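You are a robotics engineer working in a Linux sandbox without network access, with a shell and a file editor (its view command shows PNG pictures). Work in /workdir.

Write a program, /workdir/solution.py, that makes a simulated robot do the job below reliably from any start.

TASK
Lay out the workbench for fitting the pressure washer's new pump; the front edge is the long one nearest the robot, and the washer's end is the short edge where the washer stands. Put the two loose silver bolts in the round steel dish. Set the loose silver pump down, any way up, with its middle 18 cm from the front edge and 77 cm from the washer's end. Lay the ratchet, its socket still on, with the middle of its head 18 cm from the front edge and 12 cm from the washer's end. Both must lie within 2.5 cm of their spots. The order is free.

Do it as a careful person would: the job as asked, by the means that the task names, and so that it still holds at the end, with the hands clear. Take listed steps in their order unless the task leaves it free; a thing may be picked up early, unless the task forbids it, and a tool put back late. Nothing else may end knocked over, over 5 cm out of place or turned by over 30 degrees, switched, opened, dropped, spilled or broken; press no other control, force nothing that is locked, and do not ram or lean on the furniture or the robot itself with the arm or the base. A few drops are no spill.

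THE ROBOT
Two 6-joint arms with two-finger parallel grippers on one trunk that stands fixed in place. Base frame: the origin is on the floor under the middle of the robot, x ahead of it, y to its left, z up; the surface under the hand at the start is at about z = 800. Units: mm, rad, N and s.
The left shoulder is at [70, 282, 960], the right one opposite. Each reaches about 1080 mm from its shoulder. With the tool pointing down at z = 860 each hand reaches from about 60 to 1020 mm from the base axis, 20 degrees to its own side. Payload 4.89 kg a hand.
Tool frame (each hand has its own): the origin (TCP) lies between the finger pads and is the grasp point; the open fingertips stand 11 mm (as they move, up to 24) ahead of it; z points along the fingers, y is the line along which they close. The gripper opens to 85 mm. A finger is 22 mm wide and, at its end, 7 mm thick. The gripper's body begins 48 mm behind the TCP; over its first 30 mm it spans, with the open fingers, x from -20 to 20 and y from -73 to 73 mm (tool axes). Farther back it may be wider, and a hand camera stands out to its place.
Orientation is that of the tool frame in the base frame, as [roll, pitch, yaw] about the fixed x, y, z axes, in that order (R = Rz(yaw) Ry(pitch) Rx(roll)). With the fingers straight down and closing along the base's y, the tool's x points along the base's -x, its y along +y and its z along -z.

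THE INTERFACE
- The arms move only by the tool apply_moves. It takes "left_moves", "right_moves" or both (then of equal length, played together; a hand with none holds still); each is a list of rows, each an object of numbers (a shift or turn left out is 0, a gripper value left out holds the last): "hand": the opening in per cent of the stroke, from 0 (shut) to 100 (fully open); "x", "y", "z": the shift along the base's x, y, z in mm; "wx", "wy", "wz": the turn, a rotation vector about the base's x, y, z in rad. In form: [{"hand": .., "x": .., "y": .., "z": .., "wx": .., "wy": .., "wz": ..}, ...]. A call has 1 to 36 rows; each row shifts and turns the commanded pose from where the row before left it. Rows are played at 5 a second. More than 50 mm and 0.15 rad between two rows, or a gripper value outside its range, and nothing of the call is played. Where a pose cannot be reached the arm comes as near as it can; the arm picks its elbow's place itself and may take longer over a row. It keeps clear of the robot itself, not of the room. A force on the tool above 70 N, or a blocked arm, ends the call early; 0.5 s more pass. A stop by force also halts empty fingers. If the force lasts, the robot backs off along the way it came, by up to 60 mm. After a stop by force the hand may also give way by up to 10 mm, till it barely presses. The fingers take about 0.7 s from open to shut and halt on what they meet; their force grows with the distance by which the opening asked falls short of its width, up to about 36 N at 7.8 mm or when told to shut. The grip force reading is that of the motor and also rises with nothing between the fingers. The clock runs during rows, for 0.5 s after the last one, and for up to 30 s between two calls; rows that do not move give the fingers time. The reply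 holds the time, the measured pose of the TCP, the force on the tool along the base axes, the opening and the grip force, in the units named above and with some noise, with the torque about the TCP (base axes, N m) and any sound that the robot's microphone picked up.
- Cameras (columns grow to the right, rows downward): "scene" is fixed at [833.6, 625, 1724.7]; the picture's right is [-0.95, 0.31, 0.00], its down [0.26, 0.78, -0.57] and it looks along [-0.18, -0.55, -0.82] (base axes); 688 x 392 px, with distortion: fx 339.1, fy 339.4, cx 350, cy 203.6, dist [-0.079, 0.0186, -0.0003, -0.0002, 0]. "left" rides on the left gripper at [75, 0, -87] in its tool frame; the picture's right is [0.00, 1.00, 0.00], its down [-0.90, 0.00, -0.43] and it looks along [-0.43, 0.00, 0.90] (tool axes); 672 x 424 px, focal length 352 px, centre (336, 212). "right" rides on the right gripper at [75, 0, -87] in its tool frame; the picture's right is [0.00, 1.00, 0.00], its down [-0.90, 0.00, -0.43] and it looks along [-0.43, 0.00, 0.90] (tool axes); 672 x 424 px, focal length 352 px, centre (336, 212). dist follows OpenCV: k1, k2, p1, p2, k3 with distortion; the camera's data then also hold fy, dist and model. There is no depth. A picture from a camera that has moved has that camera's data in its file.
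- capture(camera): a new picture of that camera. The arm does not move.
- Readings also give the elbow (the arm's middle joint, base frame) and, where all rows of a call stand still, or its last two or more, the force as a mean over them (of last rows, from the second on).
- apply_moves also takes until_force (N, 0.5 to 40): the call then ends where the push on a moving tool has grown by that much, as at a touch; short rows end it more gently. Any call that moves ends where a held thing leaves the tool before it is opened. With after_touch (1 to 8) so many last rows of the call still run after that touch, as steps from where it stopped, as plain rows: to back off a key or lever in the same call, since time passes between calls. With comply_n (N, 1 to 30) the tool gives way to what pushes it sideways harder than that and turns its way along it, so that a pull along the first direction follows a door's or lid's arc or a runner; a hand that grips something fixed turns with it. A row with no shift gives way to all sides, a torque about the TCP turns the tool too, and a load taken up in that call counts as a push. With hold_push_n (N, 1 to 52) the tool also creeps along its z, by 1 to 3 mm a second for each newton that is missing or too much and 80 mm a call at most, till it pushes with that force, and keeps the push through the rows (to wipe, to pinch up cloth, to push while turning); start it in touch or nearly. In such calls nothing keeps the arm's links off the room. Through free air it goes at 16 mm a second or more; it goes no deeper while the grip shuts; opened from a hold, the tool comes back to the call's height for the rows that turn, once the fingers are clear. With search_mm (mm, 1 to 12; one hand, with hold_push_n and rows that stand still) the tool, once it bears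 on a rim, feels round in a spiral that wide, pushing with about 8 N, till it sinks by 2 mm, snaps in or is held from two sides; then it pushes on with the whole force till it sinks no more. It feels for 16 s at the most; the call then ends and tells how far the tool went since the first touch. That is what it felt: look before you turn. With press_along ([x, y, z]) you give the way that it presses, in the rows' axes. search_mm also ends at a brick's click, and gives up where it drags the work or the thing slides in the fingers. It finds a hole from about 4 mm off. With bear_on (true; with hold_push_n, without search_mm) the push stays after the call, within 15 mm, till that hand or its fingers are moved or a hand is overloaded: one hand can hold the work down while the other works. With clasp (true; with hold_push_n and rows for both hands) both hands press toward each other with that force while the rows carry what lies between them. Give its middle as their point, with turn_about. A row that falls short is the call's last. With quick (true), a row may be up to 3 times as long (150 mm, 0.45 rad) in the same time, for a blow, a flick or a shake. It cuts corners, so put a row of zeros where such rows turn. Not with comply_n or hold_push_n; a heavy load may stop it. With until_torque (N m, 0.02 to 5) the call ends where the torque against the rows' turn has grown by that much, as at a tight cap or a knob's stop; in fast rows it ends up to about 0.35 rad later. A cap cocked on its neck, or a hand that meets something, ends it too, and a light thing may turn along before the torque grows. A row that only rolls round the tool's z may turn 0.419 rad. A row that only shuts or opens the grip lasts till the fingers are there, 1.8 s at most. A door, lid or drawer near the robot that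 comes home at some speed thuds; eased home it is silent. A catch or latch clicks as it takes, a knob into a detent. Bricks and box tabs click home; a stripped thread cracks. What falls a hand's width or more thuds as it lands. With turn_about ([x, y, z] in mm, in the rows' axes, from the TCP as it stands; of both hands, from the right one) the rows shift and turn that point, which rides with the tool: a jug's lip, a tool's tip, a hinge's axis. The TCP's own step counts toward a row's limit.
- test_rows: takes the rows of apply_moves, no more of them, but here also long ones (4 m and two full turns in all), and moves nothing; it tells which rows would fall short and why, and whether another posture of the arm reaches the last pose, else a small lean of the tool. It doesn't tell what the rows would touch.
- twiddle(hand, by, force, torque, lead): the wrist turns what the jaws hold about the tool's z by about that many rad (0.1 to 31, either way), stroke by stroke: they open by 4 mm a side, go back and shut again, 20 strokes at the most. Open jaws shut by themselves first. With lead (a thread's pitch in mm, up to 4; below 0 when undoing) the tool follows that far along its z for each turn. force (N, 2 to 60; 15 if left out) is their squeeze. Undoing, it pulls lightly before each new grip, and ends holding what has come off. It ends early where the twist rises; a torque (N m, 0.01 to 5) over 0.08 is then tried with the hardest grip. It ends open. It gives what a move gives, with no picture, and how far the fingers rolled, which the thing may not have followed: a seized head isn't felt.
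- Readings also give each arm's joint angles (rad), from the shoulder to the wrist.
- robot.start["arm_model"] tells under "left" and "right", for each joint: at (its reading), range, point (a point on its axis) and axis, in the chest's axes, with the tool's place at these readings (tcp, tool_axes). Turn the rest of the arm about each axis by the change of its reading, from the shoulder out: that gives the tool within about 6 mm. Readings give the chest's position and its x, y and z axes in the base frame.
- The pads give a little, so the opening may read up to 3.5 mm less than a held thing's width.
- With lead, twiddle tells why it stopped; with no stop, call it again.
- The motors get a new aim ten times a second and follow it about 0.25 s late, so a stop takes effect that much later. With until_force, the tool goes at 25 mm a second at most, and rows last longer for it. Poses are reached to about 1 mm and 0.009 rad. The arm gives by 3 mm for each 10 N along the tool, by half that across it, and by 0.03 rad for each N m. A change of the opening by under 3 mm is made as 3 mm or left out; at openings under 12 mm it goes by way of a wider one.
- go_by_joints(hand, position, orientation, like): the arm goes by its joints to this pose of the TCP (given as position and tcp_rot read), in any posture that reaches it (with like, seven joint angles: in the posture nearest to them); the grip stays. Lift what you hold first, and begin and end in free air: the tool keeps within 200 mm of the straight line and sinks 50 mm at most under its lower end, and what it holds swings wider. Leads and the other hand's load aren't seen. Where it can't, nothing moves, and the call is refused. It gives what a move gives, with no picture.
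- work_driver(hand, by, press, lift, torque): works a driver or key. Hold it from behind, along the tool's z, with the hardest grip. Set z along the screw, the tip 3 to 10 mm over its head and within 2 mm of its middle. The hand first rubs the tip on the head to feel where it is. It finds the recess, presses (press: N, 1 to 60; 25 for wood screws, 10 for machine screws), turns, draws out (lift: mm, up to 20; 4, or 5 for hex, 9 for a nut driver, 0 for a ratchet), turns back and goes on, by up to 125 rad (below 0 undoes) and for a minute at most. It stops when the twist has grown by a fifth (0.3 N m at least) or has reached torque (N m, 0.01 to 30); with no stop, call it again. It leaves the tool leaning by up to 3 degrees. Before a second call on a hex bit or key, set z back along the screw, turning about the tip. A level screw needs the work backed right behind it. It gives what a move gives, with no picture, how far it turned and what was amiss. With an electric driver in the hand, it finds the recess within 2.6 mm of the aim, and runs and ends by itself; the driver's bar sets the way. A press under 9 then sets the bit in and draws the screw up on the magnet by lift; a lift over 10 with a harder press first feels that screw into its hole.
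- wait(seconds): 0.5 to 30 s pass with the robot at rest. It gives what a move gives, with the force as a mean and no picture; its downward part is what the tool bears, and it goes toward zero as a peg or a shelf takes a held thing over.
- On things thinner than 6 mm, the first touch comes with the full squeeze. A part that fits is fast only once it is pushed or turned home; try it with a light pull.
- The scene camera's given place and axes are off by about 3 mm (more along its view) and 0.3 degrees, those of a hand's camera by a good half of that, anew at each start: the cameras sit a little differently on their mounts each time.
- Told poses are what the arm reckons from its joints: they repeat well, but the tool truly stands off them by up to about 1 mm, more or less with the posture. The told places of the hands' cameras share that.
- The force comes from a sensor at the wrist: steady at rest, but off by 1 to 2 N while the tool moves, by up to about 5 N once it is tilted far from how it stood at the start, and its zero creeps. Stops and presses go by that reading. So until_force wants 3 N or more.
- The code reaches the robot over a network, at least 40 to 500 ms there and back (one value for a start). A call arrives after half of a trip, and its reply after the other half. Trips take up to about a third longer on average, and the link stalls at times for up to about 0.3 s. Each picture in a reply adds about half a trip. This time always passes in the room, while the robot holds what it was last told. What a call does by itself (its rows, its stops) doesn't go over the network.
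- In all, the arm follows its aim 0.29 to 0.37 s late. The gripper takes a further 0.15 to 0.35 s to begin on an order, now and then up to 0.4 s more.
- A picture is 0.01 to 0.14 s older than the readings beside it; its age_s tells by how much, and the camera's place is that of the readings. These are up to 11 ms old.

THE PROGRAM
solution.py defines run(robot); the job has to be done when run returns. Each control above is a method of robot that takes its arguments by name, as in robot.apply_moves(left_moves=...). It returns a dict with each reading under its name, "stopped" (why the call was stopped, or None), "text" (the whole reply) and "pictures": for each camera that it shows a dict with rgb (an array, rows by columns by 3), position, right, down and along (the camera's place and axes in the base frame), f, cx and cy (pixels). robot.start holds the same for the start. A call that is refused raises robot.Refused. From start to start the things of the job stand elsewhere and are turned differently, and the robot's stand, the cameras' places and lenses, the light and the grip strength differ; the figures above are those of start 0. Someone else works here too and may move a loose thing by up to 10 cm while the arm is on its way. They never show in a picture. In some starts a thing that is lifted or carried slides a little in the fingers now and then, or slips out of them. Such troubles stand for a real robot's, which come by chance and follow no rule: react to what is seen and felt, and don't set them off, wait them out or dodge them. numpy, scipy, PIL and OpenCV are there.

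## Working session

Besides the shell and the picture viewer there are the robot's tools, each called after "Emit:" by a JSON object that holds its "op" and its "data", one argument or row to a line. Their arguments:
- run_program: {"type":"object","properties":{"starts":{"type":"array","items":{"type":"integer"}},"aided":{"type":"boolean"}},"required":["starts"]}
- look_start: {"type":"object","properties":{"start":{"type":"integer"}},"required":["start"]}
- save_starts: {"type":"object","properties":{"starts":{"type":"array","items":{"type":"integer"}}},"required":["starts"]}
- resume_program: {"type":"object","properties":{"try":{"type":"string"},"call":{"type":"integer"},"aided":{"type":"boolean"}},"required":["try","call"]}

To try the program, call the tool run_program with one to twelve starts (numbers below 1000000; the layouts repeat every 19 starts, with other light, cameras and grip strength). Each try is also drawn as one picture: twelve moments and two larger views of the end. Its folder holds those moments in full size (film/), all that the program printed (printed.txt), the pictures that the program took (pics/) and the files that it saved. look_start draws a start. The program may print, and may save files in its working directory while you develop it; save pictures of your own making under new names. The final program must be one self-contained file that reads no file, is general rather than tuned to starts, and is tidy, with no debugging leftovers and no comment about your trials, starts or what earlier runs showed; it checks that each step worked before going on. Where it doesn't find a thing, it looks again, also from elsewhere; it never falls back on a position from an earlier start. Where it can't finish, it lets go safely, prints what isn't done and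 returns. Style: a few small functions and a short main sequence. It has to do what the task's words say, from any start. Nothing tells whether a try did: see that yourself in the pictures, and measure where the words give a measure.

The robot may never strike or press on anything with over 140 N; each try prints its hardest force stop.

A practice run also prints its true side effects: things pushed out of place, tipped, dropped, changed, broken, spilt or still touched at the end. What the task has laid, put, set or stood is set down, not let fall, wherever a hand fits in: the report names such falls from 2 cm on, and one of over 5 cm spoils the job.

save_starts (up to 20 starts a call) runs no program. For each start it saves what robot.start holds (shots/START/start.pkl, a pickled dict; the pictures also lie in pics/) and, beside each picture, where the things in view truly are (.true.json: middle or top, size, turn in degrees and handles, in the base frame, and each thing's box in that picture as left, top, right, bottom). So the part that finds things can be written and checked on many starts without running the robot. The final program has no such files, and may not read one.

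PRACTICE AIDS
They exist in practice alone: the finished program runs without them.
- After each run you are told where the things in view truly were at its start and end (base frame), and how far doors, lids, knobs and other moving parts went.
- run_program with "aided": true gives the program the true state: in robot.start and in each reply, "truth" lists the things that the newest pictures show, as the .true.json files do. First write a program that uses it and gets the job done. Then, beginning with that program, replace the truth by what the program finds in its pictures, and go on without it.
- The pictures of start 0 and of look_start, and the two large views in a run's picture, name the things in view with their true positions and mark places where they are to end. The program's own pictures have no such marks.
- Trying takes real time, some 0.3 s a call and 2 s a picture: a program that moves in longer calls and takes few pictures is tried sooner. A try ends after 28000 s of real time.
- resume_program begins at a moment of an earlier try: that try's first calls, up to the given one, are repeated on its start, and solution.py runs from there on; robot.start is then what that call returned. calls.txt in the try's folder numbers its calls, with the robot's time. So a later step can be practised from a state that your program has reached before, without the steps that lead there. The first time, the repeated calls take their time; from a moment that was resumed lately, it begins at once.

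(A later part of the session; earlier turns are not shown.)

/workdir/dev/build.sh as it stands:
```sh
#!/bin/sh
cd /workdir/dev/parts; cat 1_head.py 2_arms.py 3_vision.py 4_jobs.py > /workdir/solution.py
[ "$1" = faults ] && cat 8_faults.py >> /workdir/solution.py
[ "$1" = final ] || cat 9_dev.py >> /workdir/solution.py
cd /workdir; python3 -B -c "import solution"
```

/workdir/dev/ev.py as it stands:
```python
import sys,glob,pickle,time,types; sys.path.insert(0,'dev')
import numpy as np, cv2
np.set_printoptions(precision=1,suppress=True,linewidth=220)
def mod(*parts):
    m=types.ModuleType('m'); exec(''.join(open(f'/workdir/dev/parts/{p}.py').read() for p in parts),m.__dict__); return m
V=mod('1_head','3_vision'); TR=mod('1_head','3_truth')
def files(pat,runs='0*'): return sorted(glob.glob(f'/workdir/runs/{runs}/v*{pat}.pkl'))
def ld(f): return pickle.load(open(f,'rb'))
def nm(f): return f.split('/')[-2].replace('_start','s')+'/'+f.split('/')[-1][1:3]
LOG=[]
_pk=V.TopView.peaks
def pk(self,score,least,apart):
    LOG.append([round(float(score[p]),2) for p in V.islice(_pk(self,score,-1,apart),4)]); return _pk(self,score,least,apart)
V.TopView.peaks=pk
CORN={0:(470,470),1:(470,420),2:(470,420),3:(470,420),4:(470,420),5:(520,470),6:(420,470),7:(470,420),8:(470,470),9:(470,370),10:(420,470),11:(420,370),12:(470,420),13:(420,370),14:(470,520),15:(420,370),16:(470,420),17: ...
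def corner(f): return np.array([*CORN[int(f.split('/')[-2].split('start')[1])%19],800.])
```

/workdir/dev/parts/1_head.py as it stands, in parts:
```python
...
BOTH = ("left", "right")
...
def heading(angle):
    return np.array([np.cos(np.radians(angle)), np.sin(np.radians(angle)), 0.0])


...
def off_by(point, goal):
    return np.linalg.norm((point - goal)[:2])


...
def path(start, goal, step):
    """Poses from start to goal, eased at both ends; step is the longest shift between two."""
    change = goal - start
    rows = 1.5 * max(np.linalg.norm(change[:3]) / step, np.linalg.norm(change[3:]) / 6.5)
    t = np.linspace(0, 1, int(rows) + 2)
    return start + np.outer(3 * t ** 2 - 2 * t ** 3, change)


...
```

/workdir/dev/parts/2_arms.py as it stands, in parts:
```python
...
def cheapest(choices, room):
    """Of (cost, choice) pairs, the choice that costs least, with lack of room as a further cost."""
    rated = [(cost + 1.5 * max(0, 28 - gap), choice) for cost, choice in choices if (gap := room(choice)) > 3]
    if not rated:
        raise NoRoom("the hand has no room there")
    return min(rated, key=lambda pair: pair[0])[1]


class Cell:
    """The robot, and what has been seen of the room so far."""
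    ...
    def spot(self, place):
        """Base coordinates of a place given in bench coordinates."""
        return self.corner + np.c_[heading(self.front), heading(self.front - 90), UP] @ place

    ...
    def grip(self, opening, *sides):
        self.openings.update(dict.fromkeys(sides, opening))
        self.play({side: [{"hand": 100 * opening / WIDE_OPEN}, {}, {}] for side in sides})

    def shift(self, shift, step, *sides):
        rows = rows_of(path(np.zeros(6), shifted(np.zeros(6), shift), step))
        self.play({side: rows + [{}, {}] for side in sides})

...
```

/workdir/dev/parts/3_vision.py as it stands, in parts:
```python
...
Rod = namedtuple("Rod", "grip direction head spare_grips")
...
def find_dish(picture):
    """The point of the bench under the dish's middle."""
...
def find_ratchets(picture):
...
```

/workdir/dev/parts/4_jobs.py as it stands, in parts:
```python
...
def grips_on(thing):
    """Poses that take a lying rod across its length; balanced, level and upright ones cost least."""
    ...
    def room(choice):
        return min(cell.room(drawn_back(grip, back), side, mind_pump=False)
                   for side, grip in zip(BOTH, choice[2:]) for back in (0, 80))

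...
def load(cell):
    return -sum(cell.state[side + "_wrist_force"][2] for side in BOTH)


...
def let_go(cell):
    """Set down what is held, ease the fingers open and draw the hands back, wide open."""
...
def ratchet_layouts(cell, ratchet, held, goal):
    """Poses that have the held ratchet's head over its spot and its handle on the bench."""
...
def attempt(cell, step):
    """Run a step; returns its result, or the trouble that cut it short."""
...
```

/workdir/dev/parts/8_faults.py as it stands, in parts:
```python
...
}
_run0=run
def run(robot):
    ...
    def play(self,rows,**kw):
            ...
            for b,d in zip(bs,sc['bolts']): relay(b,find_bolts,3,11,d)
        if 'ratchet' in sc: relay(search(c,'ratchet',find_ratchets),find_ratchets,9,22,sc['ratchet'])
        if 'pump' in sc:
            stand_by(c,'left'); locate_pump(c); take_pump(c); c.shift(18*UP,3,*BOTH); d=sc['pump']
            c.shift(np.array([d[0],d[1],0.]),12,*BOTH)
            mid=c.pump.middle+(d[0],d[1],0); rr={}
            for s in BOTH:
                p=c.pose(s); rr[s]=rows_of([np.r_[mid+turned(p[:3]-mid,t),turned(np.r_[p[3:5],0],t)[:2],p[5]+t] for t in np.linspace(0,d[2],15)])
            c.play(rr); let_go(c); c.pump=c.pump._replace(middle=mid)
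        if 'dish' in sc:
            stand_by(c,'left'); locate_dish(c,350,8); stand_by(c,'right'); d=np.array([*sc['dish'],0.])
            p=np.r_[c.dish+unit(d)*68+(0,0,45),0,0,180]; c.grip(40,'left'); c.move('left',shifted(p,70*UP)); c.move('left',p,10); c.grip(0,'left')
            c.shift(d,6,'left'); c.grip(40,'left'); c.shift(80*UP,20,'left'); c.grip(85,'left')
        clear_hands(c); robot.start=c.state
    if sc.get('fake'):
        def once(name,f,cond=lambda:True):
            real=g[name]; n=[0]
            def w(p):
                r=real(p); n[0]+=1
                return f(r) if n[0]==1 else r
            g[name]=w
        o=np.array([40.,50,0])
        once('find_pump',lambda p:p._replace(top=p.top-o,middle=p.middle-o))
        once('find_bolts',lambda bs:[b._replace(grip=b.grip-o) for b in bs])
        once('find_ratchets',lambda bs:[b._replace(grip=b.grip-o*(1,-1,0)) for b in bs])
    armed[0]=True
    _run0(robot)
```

```bash
cd /workdir; sed -n 25,100p runs/017_start7/log.txt | cut -c1-150; python3 - <<'E'
import glob,pickle
for f in sorted(glob.glob('/workdir/runs/017_start7/v*.pkl')):
    p=pickle.load(open(f,'rb'))
    print(f.split('/')[-1],[(t['name'],[round(x) for x in t.get('middle',[0])]) for t in p['truth'] if t['name'] in('steel parts dish','pump bolt')])
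E
```

```text
  60.8 grip   let_go        l [ 588.1 -266.4 1010.2    4.8  -17.6  131.4] F[-1.8 -0.9 -0.8] T[ 0.14 -0.23  0.1 ] w84.9 | r [ 740.7 -330.7 1011.   -14.
  65.9 move   travel        l [ 659.1  271.8 1059.5   -0.2    0.2  120.3] F[ 0.3 -0.2  0.1] T[0.03 0.05 0.  ] w84.9 
  67.9 move   look_with_rightr [ 688.6 -346.6 1130.8  -16.9   -0.2  180.3] F[ 0.4 -0.3  0. ] T[ 0.06  0.06 -0.01] w85.1 
  69.8 move   travel        l [ 657.1  272.6 1060.7    0.4   -0.   119.8] F[0.3 0.6 0.3] T[-0.07  0.05 -0.01] w84.9 
  73.5 move   look_with_rightr [ 630.    -2.3 1042.8  -16.8    7.9  180. ] F[ 0.7 -0.6  0.4] T[0.09 0.07 0.  ] w85.1 
  77.6 move   stand_by      r [ 594.6 -357.4 1140.4  -17.2    0.5  179.8] F[ 0.5 -0.5  0.2] T[ 0.08  0.07 -0.02] w85.1 
  83.3 move   travel        l [825.7 238.1 971.1  31.4  15.1  25.4] F[0.7 1.5 0.3] T[-0.19  0.09 -0.2 ] w84.9 
  91.3 move   travel        l [914.3 334.9 885.7  11.8  -9.6 144.1] F[-0.8 -0.5 -0.2] T[ 0.09 -0.09  0.03] w84.9 
  94.5 grip   pick_up       l [914.3 334.9 885.8  11.8  -9.6 144.1] F[-1.  -0.4 -0.4] T[ 0.08 -0.13  0.03] w29.7 
  98.1 feel   pick_up       l [924.4 326.6 834.5  11.4  -9.5 144.1] F[-0.7 -0.2  0. ] T[ 0.05 -0.08  0.02] w29.7 
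 100.6 feel   pick_up       l [926.5 325.1 826.4  11.3  -9.4 144.2] F[-0.7 -0.5  1. ] T[ 0.05 -0.1   0.02] w29.7 stopped in row 9 (left hand): the for
 102.2 shift  pick_up       l [926.4 325.5 828.2  11.4  -9.5 144.2] F[-0.6  0.1 -0.1] T[ 0.01 -0.07  0.02] w29.7 
 103.9 grip   pick_up       l [926.4 325.5 828.4  11.4  -9.5 144.2] F[-0.7  0.1  0.3] T[ 0.01 -0.1   0.02] w7.6 
 105.7 shift  carry_over_dishl [926.2 325.3 846.2  11.4  -9.5 144.2] F[-0.7 -0.2 -1.5] T[ 0.02 -0.12  0.01] w7.6 
 108.3 move   look_with_rightr [ 630.8 -174.3 1074.6  -17.1   34.9  179.9] F[ 2.3 -0.7  1.8] T[-0.04  0.19  0.16] w85.1 
 112.7 move   carry_over_dishl [741.3 153.  846.4  11.4  -9.5 144.2] F[-0.6 -0.2 -0.9] T[ 0.04 -0.09  0.01] w7.6 
 114.3 move   carry_over_dishl [741.6 154.  883.4  11.4  -9.5 144.2] F[-0.8 -0.3 -1.3] T[ 0.05 -0.12 -0.01] w7.6 
 117.8 move   carry_over_dishl [647.3  66.6 882.9  11.5  -9.5 144.2] F[-0.4 -0.2 -0.6] T[ 0.04 -0.04  0.02] w30.4 
 121.2 move   carry_over_dishl [578.    2.4 883.3  11.5  -9.5 144.2] F[-0.8  0.2 -0.3] T[-0.01 -0.08  0.01] w0.0 
 122.4 move   look_with_rightr [ 631.4 -175.6 1074.6  -17.1   34.9  179.9] F[ 1.7 -0.4  1.5] T[-0.04  0.14  0.12] w85.1 
 124.4 move   carry_over_dishl [563.1  61.9 883.3  11.5  -9.5 144.2] F[-1.  -0.6 -0.5] T[ 0.12 -0.14  0.04] w0.0 
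 126.0 move   look_with_rightr [ 617.3 -117.4 1074.3  -16.5   35.2  180.1] F[ 1.5 -0.2  1.1] T[-0.02  0.13  0.1 ] w85.1 
 128.0 grip   let_go        l [563.2  61.9 883.2  11.5  -9.5 144.2] F[-1.  -0.5 -0.3] T[ 0.09 -0.13  0.05] w14.0 
 129.6 shift  let_go        l [563.1  62.3 886.5  11.5  -9.5 144.2] F[-0.9 -0.7 -0.6] T[ 0.11 -0.12  0.03] w14.0 
 131.8 move   let_go        l [547.8  74.3 958.6  11.6  -9.4 144.2] F[-0.7 -0.1 -0.4] T[ 0.03 -0.09  0.  ] w14.0 
 134.1 grip   let_go        l [547.8  74.3 958.5  11.5  -9.5 144.2] F[-0.7 -0.1 -0.6] T[ 0.03 -0.09 -0.01] w85.1 
 137.1 move   travel        l [ 658.4  272.7 1059.9   -0.2   -0.1  119.8] F[ 0.3 -0.7  0.6] T[0.1  0.03 0.01] w85.1 
 139.5 move   look_with_rightr [ 623.9   40.5 1042.2  -17.1    7.7  180. ] F[ 0.3 -1.   0.4] T[ 0.15  0.02 -0.02] w85.1 
 143.9 move   stand_by      r [ 596.1 -357.4 1140.6  -17.2    0.4  179.9] F[0.5 0.  0.3] T[0.01 0.07 0.  ] w85.1 
 149.7 move   travel        l [825.4 238.4 972.4  31.8  15.   25.1] F[-0.2  0.5 -0.6] T[-0.05 -0.08 -0.14] w85.1 
 156.6 move   travel        l [840.9 299.6 889.2   1.9  -4.5 113.8] F[-0.1 -0.1  0. ] T[0.03 0.   0.02] w85.1 
 159.8 grip   pick_up       l [841.3 299.7 888.2   1.9  -4.5 113.8] F[-0.1 -0.2  0.1] T[0.05 0.   0.03] w28.3 
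 163.4 feel   pick_up       l [842.  295.6 835.1   1.8  -5.  114.4] F[-0.6  0.3  0.2] T[-0.03 -0.07  0.02] w28.3 
 166.1 feel   pick_up       l [843.6 294.5 825.2   1.5  -4.8 114.3] F[-0.7  0.   1.4] T[-0.01 -0.08  0.03] w28.3 stopped in row 10 (left hand): the fo
 167.7 shift  pick_up       l [842.8 294.7 826.8   1.5  -4.8 114.3] F[-0.4  0.2 -0.2] T[-0.02 -0.03  0.01] w28.3 
 169.7 grip   pick_up       l [842.8 294.7 826.8   1.5  -4.8 114.3] F[-0.2  0.3 -0.2] T[-0.05 -0.01  0.01] w7.6 
 171.4 shift  carry_over_dishl [842.9 294.9 845.    1.5  -4.8 114.3] F[ 0.3  0.6 -0.7] T[-0.07  0.05  0.  ] w7.6 
 174.4 move   look_with_rightr [ 617.6 -116.1 1074.9  -16.9   34.9  180. ] F[ 1.9 -0.6  1. ] T[0.02 0.18 0.12] w85.1 
 177.4 move   carry_over_dishl [734.5 202.  845.5   1.5  -4.8 114.3] F[-0.2  0.3 -0.4] T[-0.02  0.    0.  ] w7.6 
 179.0 move   carry_over_dishl [733.8 202.4 881.1   1.5  -4.8 114.3] F[-0.5  0.4 -0.9] T[-0.05 -0.07  0.01] w7.6 
 182.8 move   carry_over_dishl [560.4  64.6 882.2   1.5  -4.8 114.3] F[ 0.5  0.4 -0.5] T[-0.03  0.09 -0.01] w7.6 
 183.9 move   look_with_rightr [ 617.5 -120.6 1074.9  -17.3   35.1  180. ] F[ 1.6 -0.4  1.6] T[-0.05  0.13  0.1 ] w85.1 
 188.6 feel   set_down      l [560.7  64.5 840.7   1.5  -4.9 114.3] F[ 0.7 -0.3  1. ] T[0.04 0.08 0.02] w7.6 stopped in row 19 (left hand): the force
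 190.3 grip   let_go        l [560.7  64.6 840.7   1.5  -4.9 114.3] F[ 0.3 -0.4  0.1] T[0.06 0.05 0.02] w21.2 
 191.9 shift  let_go        l [561.   64.5 843.7   1.5  -4.9 114.3] F[0.1 0.1 0.1] T[0.   0.   0.01] w21.2 
 194.1 move   let_go        l [558.5  70.7 918.2   1.5  -4.9 114.3] F[0.1 0.2 0.7] T[-0.02  0.03 -0.01] w21.2 
 196.4 grip   let_go        l [558.6  70.8 918.1   1.5  -4.9 114.3] F[0.  0.2 0.3] T[-0.03  0.02 -0.01] w85.1 
 199.4 move   travel        l [ 658.3  272.5 1060.3   -0.    -0.1  120. ] F[-0.5  1.1 -0.7] T[-0.17 -0.08  0.  ] w85.1 
 201.8 move   look_with_rightr [ 623.6   39.9 1042.6  -16.7    7.9  179.9] F[ 0.6 -0.8  0.5] T[0.12 0.06 0.  ] w85.1 
 206.2 move   stand_by      r [ 595.9 -358.1 1139.7  -17.    -0.   180. ] F[ 0.1 -0.8 -0.1] T[ 0.12  0.03 -0.02] w85.1 
 212.0 move   travel        l [825.3 238.1 971.3  31.7  14.9  24.9] F[0.9 1.2 0.6] T[-0.15  0.15 -0.17] w85.1 
 215.2 move   travel        l [700.  269.3 992.2  18.5   8.3  24.8] F[0.9 0.2 0.3] T[-0.02  0.13 -0.07] w85.1 
 219.1 move   travel        l [827.6 216.1 927.   49.4  23.2  25.2] F[0.9 1.  0.1] T[-0.07  0.09 -0.21] w85.1 
 222.9 move   travel        l [ 657.6  272.2 1030.5   36.7   17.    24.8] F[1.5 1.  0.5] T[-0.12  0.2  -0.16] w85.1 
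 225.2 move   travel        l [692.3 102.5 961.9  36.1  16.9  25.1] F[ 1.   1.1 -0.2] T[-0.09  0.09 -0.18] w85.1 
 233.7 move   travel        l [687.7  66.7 884.1  19.   -6.8 155.7] F[-1.  -0.1 -0.5] T[ 0.05 -0.13 -0.01] w85.1 
 236.8 grip   pick_up       l [687.7  66.7 884.2  19.   -6.8 155.7] F[-1.  -0.1 -0.7] T[ 0.04 -0.14 -0.01] w28.8 
 240.4 feel   pick_up       l [705.   58.9 833.4  18.5  -6.7 155.7] F[-0.6  0.1 -0.5] T[-0.01 -0.09 -0.03] w28.8 
 242.5 feel   pick_up       l [707.2  59.4 826.8  18.5  -6.7 155.7] F[-0.1 -0.1 -0.2] T[ 0.01 -0.03 -0.03] w28.8 stopped in row 7 (left hand): the for
 244.0 shift  pick_up       l [707.2  59.5 828.8  18.5  -6.7 155.7] F[-0.6 -0.5 -0.5] T[ 0.08 -0.08  0.  ] w28.8 
 245.8 grip   pick_up       l [707.2  59.5 828.8  18.5  -6.7 155.7] F[-0.4 -0.2 -0.5] T[ 0.05 -0.08 -0.01] w7.6 
 247.6 shift  carry_over_dishl [707.   59.3 846.7  18.5  -6.7 155.7] F[-0.4 -0.2 -1.6] T[ 0.03 -0.09 -0.03] w7.6 
 250.5 move   look_with_rightr [ 617.2 -116.7 1074.4  -17.    35.   180. ] F[ 1.3 -0.7  1.4] T[0.01 0.09 0.07] w85.1 
 252.2 move   carry_over_dishl [707.5  59.2 847.2  14.4  -5.7 155.7] F[-0.2  0.  -0.8] T[ 0.02 -0.04 -0.03] w7.6 
 253.8 move   carry_over_dishl [706.9  59.3 883.9  14.1  -5.  155.7] F[ 0.  -0.1 -1. ] T[ 0.04 -0.01 -0.03] w7.6 
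 256.3 move   carry_over_dishl [585.7  99.9 883.8  14.1  -5.  155.7] F[-0.2 -0.3 -0.8] T[ 0.07 -0.04 -0.02] w7.6 
 257.5 move   look_with_rightr [ 618.3 -115.7 1074.4  -17.    35.2  179.9] F[ 1.7 -0.3  1.6] T[-0.07  0.13  0.13] w85.1 
 262.2 feel   set_down      l [585.8  99.9 843.1  14.2  -5.1 155.7] F[-0.4 -0.3  1.3] T[ 0.03 -0.11 -0.03] w7.6 stopped in row 19 (left hand): the for
 264.0 grip   let_go        l [585.8  99.9 843.1  14.1  -5.  155.7] F[-0.7 -0.3  0.2] T[ 0.08 -0.06 -0.01] w21.2 
 265.6 shift  let_go        l [585.8 100.1 846.2  14.2  -5.1 155.7] F[ 0.2  0.  -0.6] T[ 0.    0.02 -0.05] w21.2 
 267.7 move   let_go        l [566.8 106.6 918.7  14.2  -5.1 155.7] F[-0.3 -0.6 -0.7] T[ 0.09 -0.06 -0.01] w21.2 
 269.9 grip   let_go        l [566.8 106.6 918.6  14.2  -5.1 155.7] F[-0.1 -0.5 -0.7] T[ 0.08 -0.04 -0.02] w85.1 
 272.7 move   travel        l [ 658.2  272.1 1059.4    0.1    0.3  119.8] F[ 0.7  0.3 -0.6] T[-0.05  0.1   0.  ] w85.1 
 275.1 move   look_with_rightr [ 623.8   41.6 1042.2  -17.1    8.2  179.9] F[ 0.4 -0.6  0.9] T[0.09 0.02 0.  ] w85.1 
 279.5 move   stand_by      r [ 595.9 -357.7 1140.6  -16.8   -0.   180. ] F[ 0.2 -0.5  0.1] T[ 0.1   0.03 -0.01] w85.1 
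 285.3 move   travel        l [826.1 238.1 972.3  31.7  14.9  25.3] F[0.9 0.8 0.6] T[-0.11  0.14 -0.16] w85.1 
v00_l_survey_bench.pkl [('pump bolt', [0]), ('steel parts dish', [0]), ('pump bolt', [0])]
v01_r_survey_bench.pkl [('pump bolt', [0]), ('steel parts dish', [0]), ('pump bolt', [0])]
v02_r_locate_pump.pkl [('pump bolt', [0]), ('steel parts dish', [0]), ('pump bolt', [0])]
v03_r_take_pump.pkl [('pump bolt', [0]), ('steel parts dish', [0]), ('pump bolt', [0])]
v04_r_locate_pump.pkl [('pump bolt', [0]), ('steel parts dish', [0]), ('pump bolt', [0])]
v05_r_locate_dish.pkl [('pump bolt', [0]), ('steel parts dish', [0]), ('pump bolt', [0])]
v06_l_search.pkl [('pump bolt', [0]), ('steel parts dish', [0]), ('pump bolt', [0])]
v07_l_hover_over.pkl [('pump bolt', [0]), ('steel parts dish', [0]), ('pump bolt', [0])]
v08_r_locate_dish.pkl [('pump bolt', [0]), ('steel parts dish', [0]), ('pump bolt', [0])]
v09_r_locate_dish.pkl [('pump bolt', [0]), ('steel parts dish', [0]), ('pump bolt', [0])]
v10_r_locate_dish.pkl [('pump bolt', [0]), ('steel parts dish', [0]), ('pump bolt', [0])]
v11_r_locate_dish.pkl [('pump bolt', [0]), ('steel parts dish', [0]), ('pump bolt', [0])]
v12_l_search.pkl [('pump bolt', [0]), ('steel parts dish', [0]), ('pump bolt', [0])]
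v13_l_hover_over.pkl [('pump bolt', [0]), ('steel parts dish', [0]), ('pump bolt', [0])]
v14_r_locate_dish.pkl [('pump bolt', [0]), ('steel parts dish', [0]), ('pump bolt', [0])]
v15_r_locate_dish.pkl [('pump bolt', [0]), ('steel parts dish', [0]), ('pump bolt', [0])]
v16_r_locate_dish.pkl [('pump bolt', [0]), ('steel parts dish', [0]), ('pump bolt', [0])]
v17_l_search.pkl [('pump bolt', [0]), ('steel parts dish', [0]), ('pump bolt', [0])]
v18_l_search.pkl [('pump bolt', [0]), ('steel parts dish', [0]), ('pump bolt', [0])]
v19_l_search.pkl [('pump bolt', [0]), ('steel parts dish', [0]), ('pump bolt', [0])]
v20_l_search.pkl [('pump bolt', [0]), ('steel parts dish', [0]), ('pump bolt', [0])]
v21_l_hover_over.pkl [('pump bolt', [0]), ('steel parts dish', [0]), ('pump bolt', [0])]
v22_r_locate_dish.pkl [('pump bolt', [0]), ('steel parts dish', [0]), ('pump bolt', [0])]
v23_r_locate_dish.pkl [('pump bolt', [0]), ('steel parts dish', [0]), ('pump bolt', [0])]
v24_r_locate_dish.pkl [('pump bolt', [0]), ('steel parts dish', [0]), ('pump bolt', [0])]
v25_l_search.pkl [('pump bolt', [0]), ('steel parts dish', [0]), ('pump bolt', [0])]
v26_l_hover_over.pkl [('pump bolt', [0]), ('steel parts dish', [0]), ('pump bolt', [0])]
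v27_l_search.pkl [('pump bolt', [0]), ('steel parts dish', [0]), ('pump bolt', [0])]
v28_r_locate_pump.pkl [('pump bolt', [0]), ('steel parts dish', [0]), ('pump bolt', [0])]
v29_r_locate_dish.pkl [('pump bolt', [0]), ('steel parts dish', [0]), ('pump bolt', [0])]
v30_l_search.pkl [('pump bolt', [0]), ('steel parts dish', [0]), ('pump bolt', [0])]
```

```bash
cd /workdir; python3 - <<'E'
import glob,pickle,sys
sys.path.insert(0,'dev')
from ev import *
fs=sorted(glob.glob('/workdir/runs/017_start7/v*dish.pkl'))
print(ld(fs[0])['truth'][:2])
for f in fs[:6]:
    p=ld(f); print(nm(f),V.find_dish(p))
E
cat dev/mos.py; python3 dev/mos.py 2 1 runs/017_start7/v0[89]* runs/017_start7/v1[01]*
```

```text
[{'name': 'pump bolt', 'centre': [845.0, 287.0, 806.0], 'size': [17.0, 17.0, 54.0], 'yaw': -138.0, 'tilt': 84, 'foot_top_z': [793.0, 819.0]}, {'name': 'steel parts dish', 'centre': [595.0, 18.0, 821.0], 'size': [150.0, 146.0, 42.0], 'yaw': -109.0, 'tilt': 0, 'foot_top_z': [800.0, 842.0]}]
017s7/05 [594.5  18.7 800. ]
017s7/08 [595.4  17.2 800. ]
017s7/09 [581.   76.1 800. ]
017s7/10 [581.2  74.6 800. ]
017s7/11 [581.7  76.5 800. ]
017s7/14 [581.5  72.5 800. ]
import sys,pickle,cv2,numpy as np
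def pic(f):
    if f.endswith('.png'): return cv2.imread(f)[:,:,::-1]
    r=pickle.load(open(f,'rb')); r=r.get('pictures',{'a':r}); return list(r.values())[0]['rgb']
def mosaic(ims,cols,out='/workdir/dev/v.png',scale=1):
    ims=[cv2.resize(np.ascontiguousarray(i),None,fx=scale,fy=scale,interpolation=cv2.INTER_AREA if scale<1 else cv2.INTER_CUBIC) for i in ims]
    h=max(i.shape[0] for i in ims);w=max(i.shape[1] for i in ims)
    ims=[np.pad(i,((0,h-i.shape[0]),(0,w-i.shape[1]),(0,0))) for i in ims]
    while len(ims)%cols: ims.append(ims[0]*0)
    cv2.imwrite(out,np.vstack([np.hstack(ims[k:k+cols]) for k in range(0,len(ims),cols)])[:,:,::-1])
if __name__=='__main__':
    mosaic([pic(f) for f in sys.argv[3:]],int(sys.argv[1]),scale=float(sys.argv[2]))
```

View /workdir/dev/v.png

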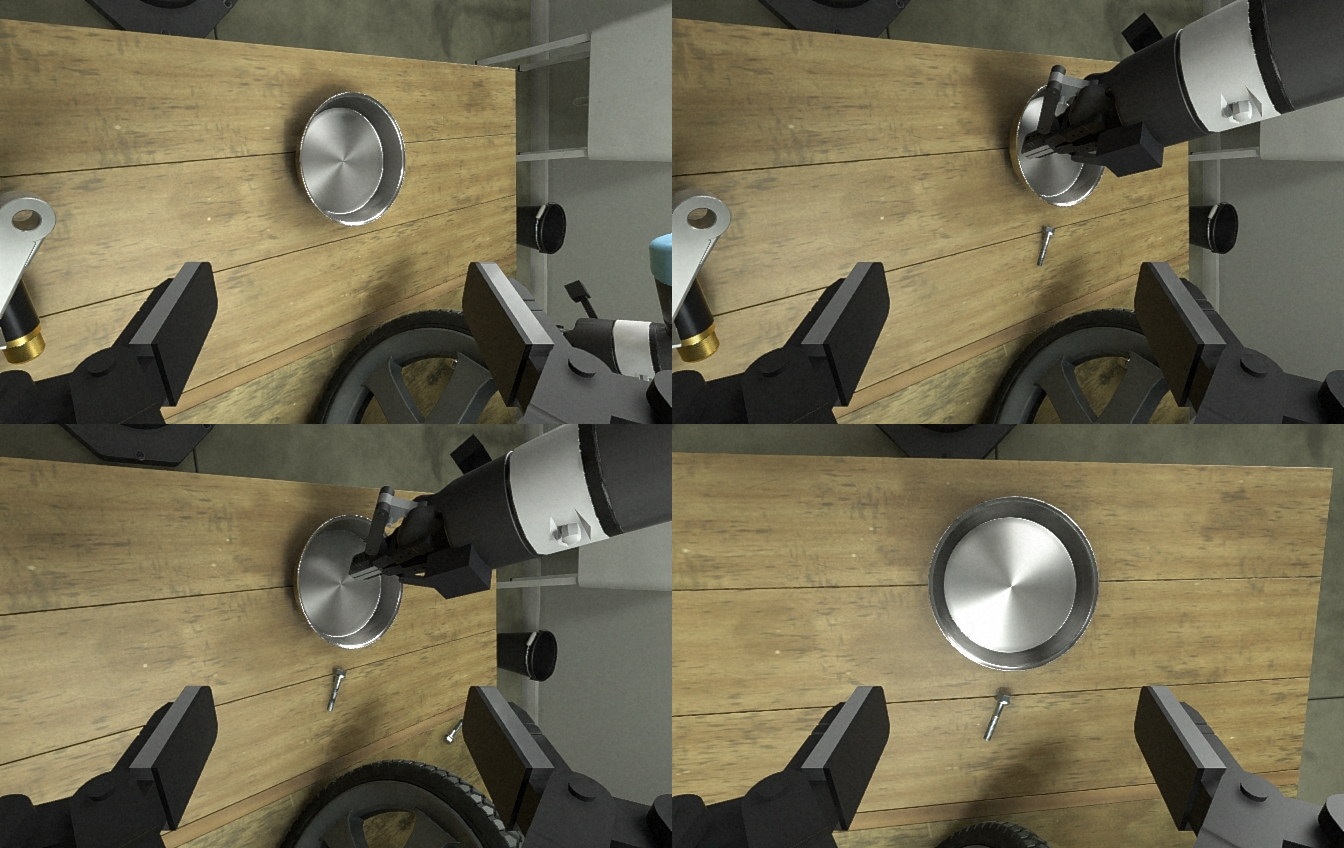

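```bash
cd /workdir; grep -n -B3 -A3 pick_up runs/017_start1/log.txt | sed -n 18,60p | cut -c1-150; ls runs/017_start1/*hover*; python3 dev/mos.py 2 1 $(ls runs/017_start1/*hover* | sed -n 3,4p)
```

```text
56: 176.6 feel   pick_up       l [842.9 292.3 824.5   1.8  -4.7 114.2] F[-0.1 -0.3  1.5] T[ 0.04  0.01 -0.01] w28.9 stopped in row 10 (left hand): the
57: 178.4 shift  pick_up       l [842.9 292.4 826.    1.8  -4.7 114.1] F[-0.1 -0.1  0.5] T[ 0.04 -0.02 -0.01] w28.9 
58: 180.5 grip   pick_up       l [842.9 292.4 826.    1.7  -4.7 114.2] F[-0.1  0.   0.3] T[ 0.    0.   -0.02] w7.4 
59- 182.4 shift  carry_over_dishl [842.9 292.4 844.    1.7  -4.7 114.1] F[-0.1 -0.2 -0.5] T[ 0.03 -0.02 -0.02] w7.4 
60- 185.4 move   look_with_rightr [ 624.8 -147.1 1075.4  -16.9   35.1  179.8] F[ 1.8  0.5 -0.3] T[-0.03  0.24  0.15] w85.0 
61- 189.0 move   carry_over_dishl [732.2 183.8 844.1   1.7  -4.7 114.2] F[0.2 0.2 0.5] T[-0.02  0.04 -0.02] w7.4 
--
76- 238.0 move   travel        l [ 657.3  272.5 1029.9   36.2   16.6   24.9] F[0.4 0.9 0.2] T[-0.1   0.05 -0.06] w85.0 
77- 240.5 move   travel        l [692.  103.4 962.5  36.   17.1  25.2] F[0.1 1.4 0.3] T[-0.17  0.02 -0.1 ] w85.0 
78- 249.2 move   travel        l [655.5 122.3 889.   -0.1   0.2 150.1] F[-0.3 -0.5  0.6] T[ 0.09 -0.05  0.  ] w85.0 
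79: 253.1 grip   pick_up       l [655.5 122.2 889.   -0.1   0.2 150.1] F[-0.3 -0.4  0.6] T[ 0.06 -0.06  0.  ] w29.6 
80: 256.1 feel   pick_up       l [656.2 122.7 855.9  -0.1   0.2 150.1] F[-0.2  0.2  0. ] T[-0.02 -0.04  0.01] w29.6 stopped in row 11 (left hand): the
81- 258.0 grip   let_go        l [655.8 122.1 856.4  -0.1   0.2 150.1] F[2.2 1.8 1.2] T[-0.05  0.    0.01] w43.7 
82- 259.8 shift  let_go        l [655.7 122.3 859.3  -0.1   0.2 150.1] F[0.1 0.4 0.2] T[-0.05  0.02  0.01] w43.7 
83- 262.1 move   let_go        l [655.4 122.  934.6  -0.1   0.2 150.1] F[ 0.  -0.3  0.2] T[ 0.05 -0.02  0.  ] w43.7 
--
87- 275.7 move   stand_by      r [ 598.1 -357.5 1140.   -16.8    0.4  180. ] F[ 0.1  0.2 -0.7] T[-0.02  0.08  0.  ] w85.0 
88- 281.5 move   travel        l [606.8  99.2 998.2  18.    8.3  25. ] F[-0.1  0.9  0.4] T[-0.12 -0.01 -0.04] w85.0 
89- 290.0 move   travel        l [657.5 121.9 888.9  -0.3   0.3 150. ] F[-0.3  0.2  0.6] T[-0.03 -0.06  0.01] w85.0 
90: 293.7 grip   pick_up       l [657.4 121.8 889.   -0.3   0.3 150. ] F[-0.5  0.1  0.6] T[-0.02 -0.08  0.02] w28.9 
91: 297.4 feel   pick_up       l [655.2 121.9 834.2   0.   -0.3 150. ] F[0.1 0.  0.5] T[0.01 0.01 0.  ] w28.9 
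92: 299.8 feel   pick_up       l [656.  122.1 825.4   0.   -0.3 150. ] F[-0.1  0.3  1.3] T[-0.01  0.02  0.  ] w28.9 stopped in row 8 (left hand): the 
93: 301.6 shift  pick_up       l [656.1 122.  827.    0.   -0.3 150. ] F[0.  0.5 0.4] T[-0.06  0.    0.01] w28.9 
94: 303.7 grip   pick_up       l [656.  122.  826.9   0.   -0.3 150. ] F[0.4 0.  0.6] T[0.01 0.04 0.  ] w7.4 
95- 305.6 shift  carry_over_dishl [656.2 122.  845.1   0.   -0.3 150. ] F[ 0.   0.4 -0.4] T[-0.04 -0.02  0.  ] w7.4 
96- 308.6 move   look_with_rightr [ 622.3 -151.7 1074.8  -17.3   34.8  180. ] F[ 1.5  0.4 -1.1] T[0.05 0.25 0.15] w85.0 
97- 310.4 move   carry_over_dishl [656.2 122.  845.    0.   -0.3 150. ] F[ 0.3  0.3 -0.1] T[-0.06  0.03 -0.01] w7.4 
--
109- 345.4 move   travel        l [825.9 238.1 972.   31.8  14.7  25.3] F[-0.5  1.4  0.4] T[-0.19 -0.05 -0.11] w85.0 
110- 360.6 move   travel        l [ 657.4  272.6 1030.2    8.5  -23.3  234.1] F[0.3 0.1 0.8] T[ 0.03  0.05 -0.04] w85.0 
111- 364.5 move   travel        l [977.2 293.9 888.8   8.7 -23.7 234.4] F[-0.6  0.3  1.4] T[ 0.02 -0.06  0.01] w85.0 
112: 369.8 grip   pick_up       l [977.1 294.  888.8   8.7 -23.7 234.4] F[-0.6  0.3  1.4] T[ 0.03 -0.06  0.  ] w40.6 
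113: 373.5 feel   pick_up       l [983.8 272.9 840.3   8.7 -23.7 234.4] F[0.1 0.4 1. ] T[ 0.    0.02 -0.03] w40.6 
114: 376.4 feel   pick_up       l [986.2 268.5 831.7   8.6 -23.7 234.4] F[-0.7  0.4  2. ] T[ 0.   -0.01 -0.01] w40.6 stopped in row 11 (left hand): th
115: 378.2 shift  pick_up       l [985.7 268.7 833.1   8.7 -23.7 234.4] F[-0.3  0.2  0.8] T[ 0.02 -0.05  0.  ] w40.6 
116: 380.5 grip   pick_up       l [985.7 268.5 833.1   8.7 -23.2 234.3] F[-0.1  0.3  0.9] T[ 0.02 -0.03 -0.09] w12.5 
117- 382.9 shift  lay_ratchet   l [985.6 268.8 850.9   8.6 -23.2 234.4] F[ 0.   0.2 -2.5] T[ 0.03 -0.02 -0.03] w12.5 
118- 388.4 move   lay_ratchet   l [706.5 339.8 851.2  -4.5 -24.7 204. ] F[ 0.6 -0.3 -2.1] T[ 0.12  0.02 -0.05] w12.5 
119- 391.3 feel   set_down      l [706.2 339.1 833.   -4.4 -24.7 204. ] F[-0.5 -0.1 -0.8] T[ 0.13 -0.18  0.02] w12.5 stopped in row 11 (left hand): th
runs/017_start1/v07_l_hover_over.pkl
runs/017_start1/v12_l_hover_over.pkl
runs/017_start1/v20_l_hover_over.pkl
runs/017_start1/v23_l_hover_over.pkl
runs/017_start1/v28_l_hover_over.pkl
```

View /workdir/dev/v.png

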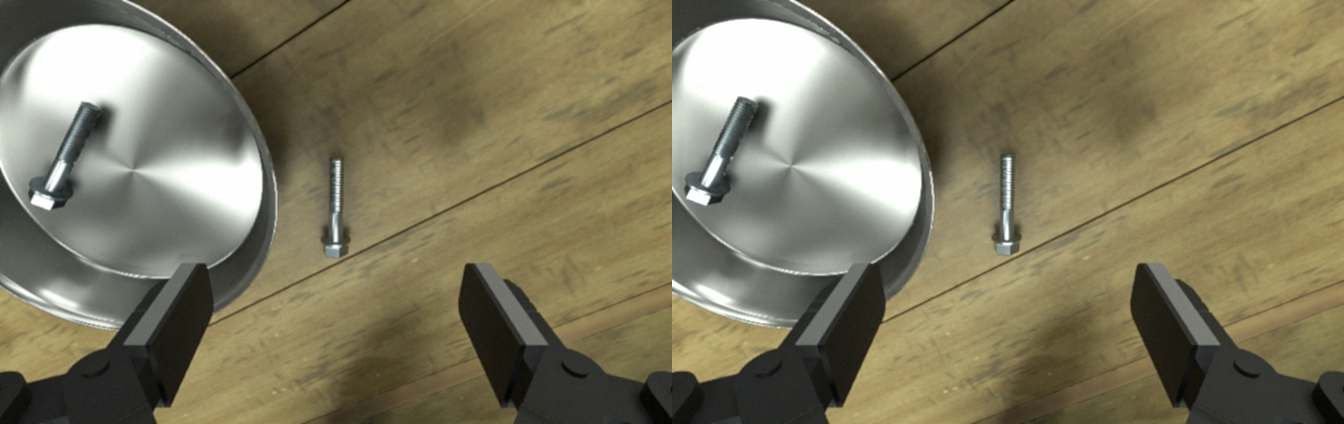

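```bash
cd /workdir; ls runs/017_start2/*dish*; python3 dev/mos.py 3 0.7 $(ls runs/017_start2/*dish* | tail -6)
```

```text
runs/017_start2/v05_r_locate_dish.pkl
runs/017_start2/v08_r_locate_dish.pkl
runs/017_start2/v09_r_locate_dish.pkl
runs/017_start2/v10_r_locate_dish.pkl
runs/017_start2/v13_r_locate_dish.pkl
runs/017_start2/v14_r_locate_dish.pkl
runs/017_start2/v15_r_locate_dish.pkl
runs/017_start2/v21_r_locate_dish.pkl
runs/017_start2/v22_r_locate_dish.pkl
runs/017_start2/v23_r_locate_dish.pkl
runs/017_start2/v28_r_locate_dish.pkl
```

View /workdir/dev/v.png

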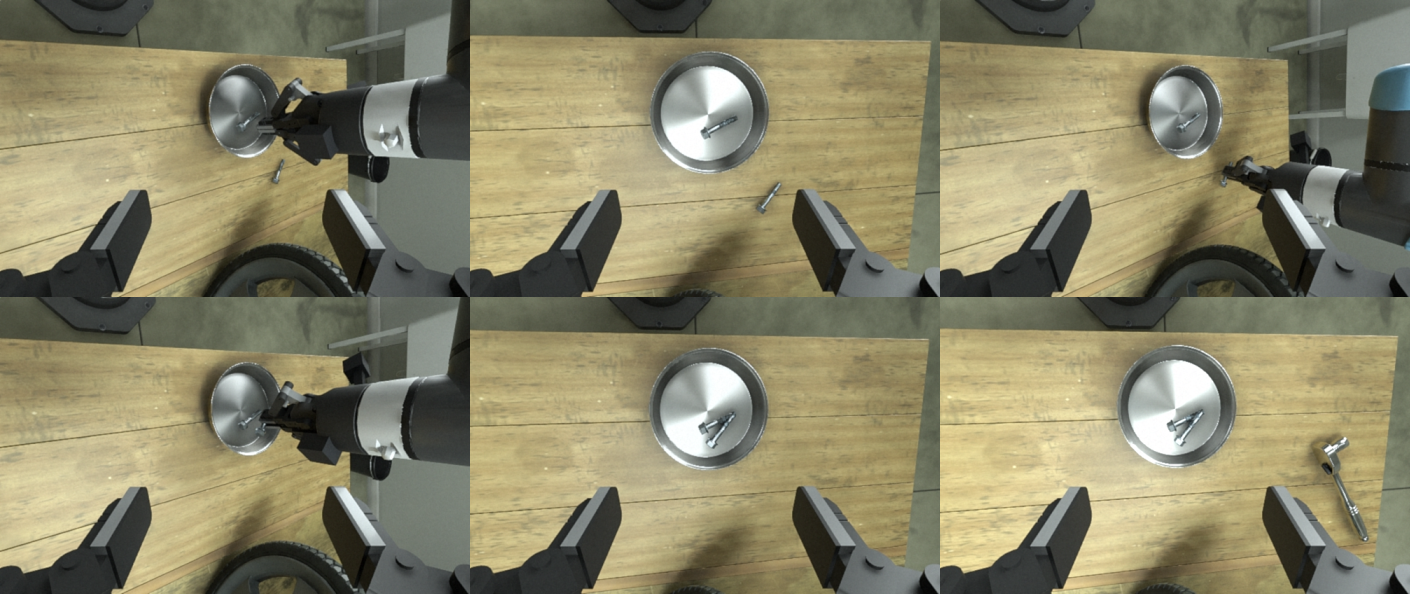

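```bash
cd /workdir; cat > dev/o.py <<'E'
from ev import *
M=mod('1_head','2_arms','3_vision','4_jobs')
class R: start={}
from multiprocessing import Pool
def test(a):
    corner,kind,dx,dy=a
    c=M.Cell(R); c.corner=np.array([*corner,800.]); c.front=0
    if kind=='r':
        d=M.heading(54); g=c.corner+(520+dx,-146+dy,14)+ (-8)*M.heading(144)*1; g=g-18*d
        rod=M.Rod(g,d,g-64*d,[g+85*d])
    else:
        g=c.corner+({'a':(375,-133),'b':(462,-103)}[kind]+np.array([dx,dy])).tolist().__add__([6]); d=M.heading({'a':42,'b':30}[kind]); rod=M.Rod(g,d,g,[])
    try: p=M.cheapest(M.grips_on(rod),c.room)
    except M.NoRoom: return '  X'
    if kind=='r':
        held=p
        try: M.cheapest(M.ratchet_layouts(c,rod,held,c.spot(M.RATCHET_SPOT)),c.room)
        except M.NoRoom: return '  L'
    return '%2d'%min(99,c.room(p))+('s' if M.off_by(p[:3],rod.grip)>45 else ' ')
if __name__=='__main__':
  with Pool() as P:
    for corner in ((470,420),(520,470)):
      for kind in 'rb':
        print(corner,kind); D=list(range(-100,101,25))
        res=P.map(test,[(corner,kind,dx,dy) for dy in D[::-1] for dx in D])
        for i,dy in enumerate(D[::-1]): print('%4d'%dy,' '.join(res[i*len(D)+j] if np.hypot(D[j],dy)<=107 else '   ' for j in range(len(D))))
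E
nproc; time python3 dev/o.py; python3 - <<'E'
import sys; sys.path.insert(0,'/workdir/dev')
from ev import *
for f in files('hover_over','016_start12')[-1:]:
    p=ld(f); print(V.find_ratchets(p),p['corner'])
E
```

```text
2
(470, 420) r
 100             27  34  36             
  75     28  31  30  40  27  30  26     
  50     29  31  31  41  36  38  36     
  25 43  28  32  32  28  41  36  28  25 
   0 30  28  33  26  28  33  24   8   8 
 -25 30  27  28  28  26  24  11  30s   X
 -50     28  28  26  24  11  20s 18s    
 -75     40  27  24  11   7s  4s   X    
-100             10   7s   X            
(470, 420) b
 100             78  65  34             
  75     80  66  55  49  33  28  28     
  50     62  45  32  30  29  29  30     
  25 62  45  28  27  40  38  36  25  25 
   0 46  28  27  38  36  37  36  27  25 
 -25 33  28  40  38  38  30  26  34  25 
 -50     33  29  26  34  28  30  30     
 -75     31  32  33  28  30  27  26     
-100             37  28  29             
(520, 470) r
 100             28  26  30             
  75     30  31  29  27  30  27  26     
  50     28  36  27  34  28  32  31     
  25 27  29  26  39  23  29  29  27    X
   0 31  33  36  31  27  28  23   9    X
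 -25 28  29  35  26  28  25  11    X   X
 -50     28  28  27  24  11    X   X    
 -75     29  27  24  11   9s   X   X    
-100             10   7s   X            
(520, 470) b
 100             32  28  52             
  75     80  66  34  29  32  32  29     
  50     62  45  32  28  32  29  30     
  25 62  45  28  27  40  38  36  25  25 
   0 46  28  27  38  36  37  36  27  25 
 -25 33  28  40  38  38  30  26  34  25 
 -50     33  29  26  34  28  30  30     
 -75     31  32  33  28  30  27  26     
-100             37  28  29             
[Rod(grip=array([990.6, 259.7, 814. ]), direction=array([0.5, 0.8, 0. ]), head=array([955.7, 206.1, 814. ]), spare_grips=[array([1036.8,  331. ,  814. ])])] [470.4 419.7 800. ]
real	0m36.348s
user	1m6.364s
sys	0m0.124s
```

```bash
cd /workdir; python3 - <<'E'
p='dev/parts/8_faults.py'; s=open(p).read()
a=s.index('SCEN={'); b=s.index('_run0=run')
s=s[:a]+'''SCEN={
3:dict(spare=True),
12:dict(pump=(70,0,-20)),
14:dict(pump=(0,-80,35)),
5:dict(pump=(85,-30,10)),
0:dict(ratchet=(0,90,30)),
6:dict(pump=(-20,-60,-45),ratchet=(-60,-40,-20)),
}
'''+s[b:]
s=s.replace("c.play(rr); let_go(c); c.pump","c.play(rr); attempt(c,let_go); c.shift(np.array([-40,0,30.]),12,*BOTH); c.grip(85,*BOTH); c.pump")
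s=s.replace("    armed[0]=True","""    if sc.get('spare'):
        real=grips_on
        g['grips_on']=lambda t:((c_-(1000 if off_by(p[:3],t.grip)>50 else 0),p) for c_,p in real(t))
    armed[0]=True""")
open(p,'w').write(s)
E
dev/build.sh faults
```

```text
(no output)
```

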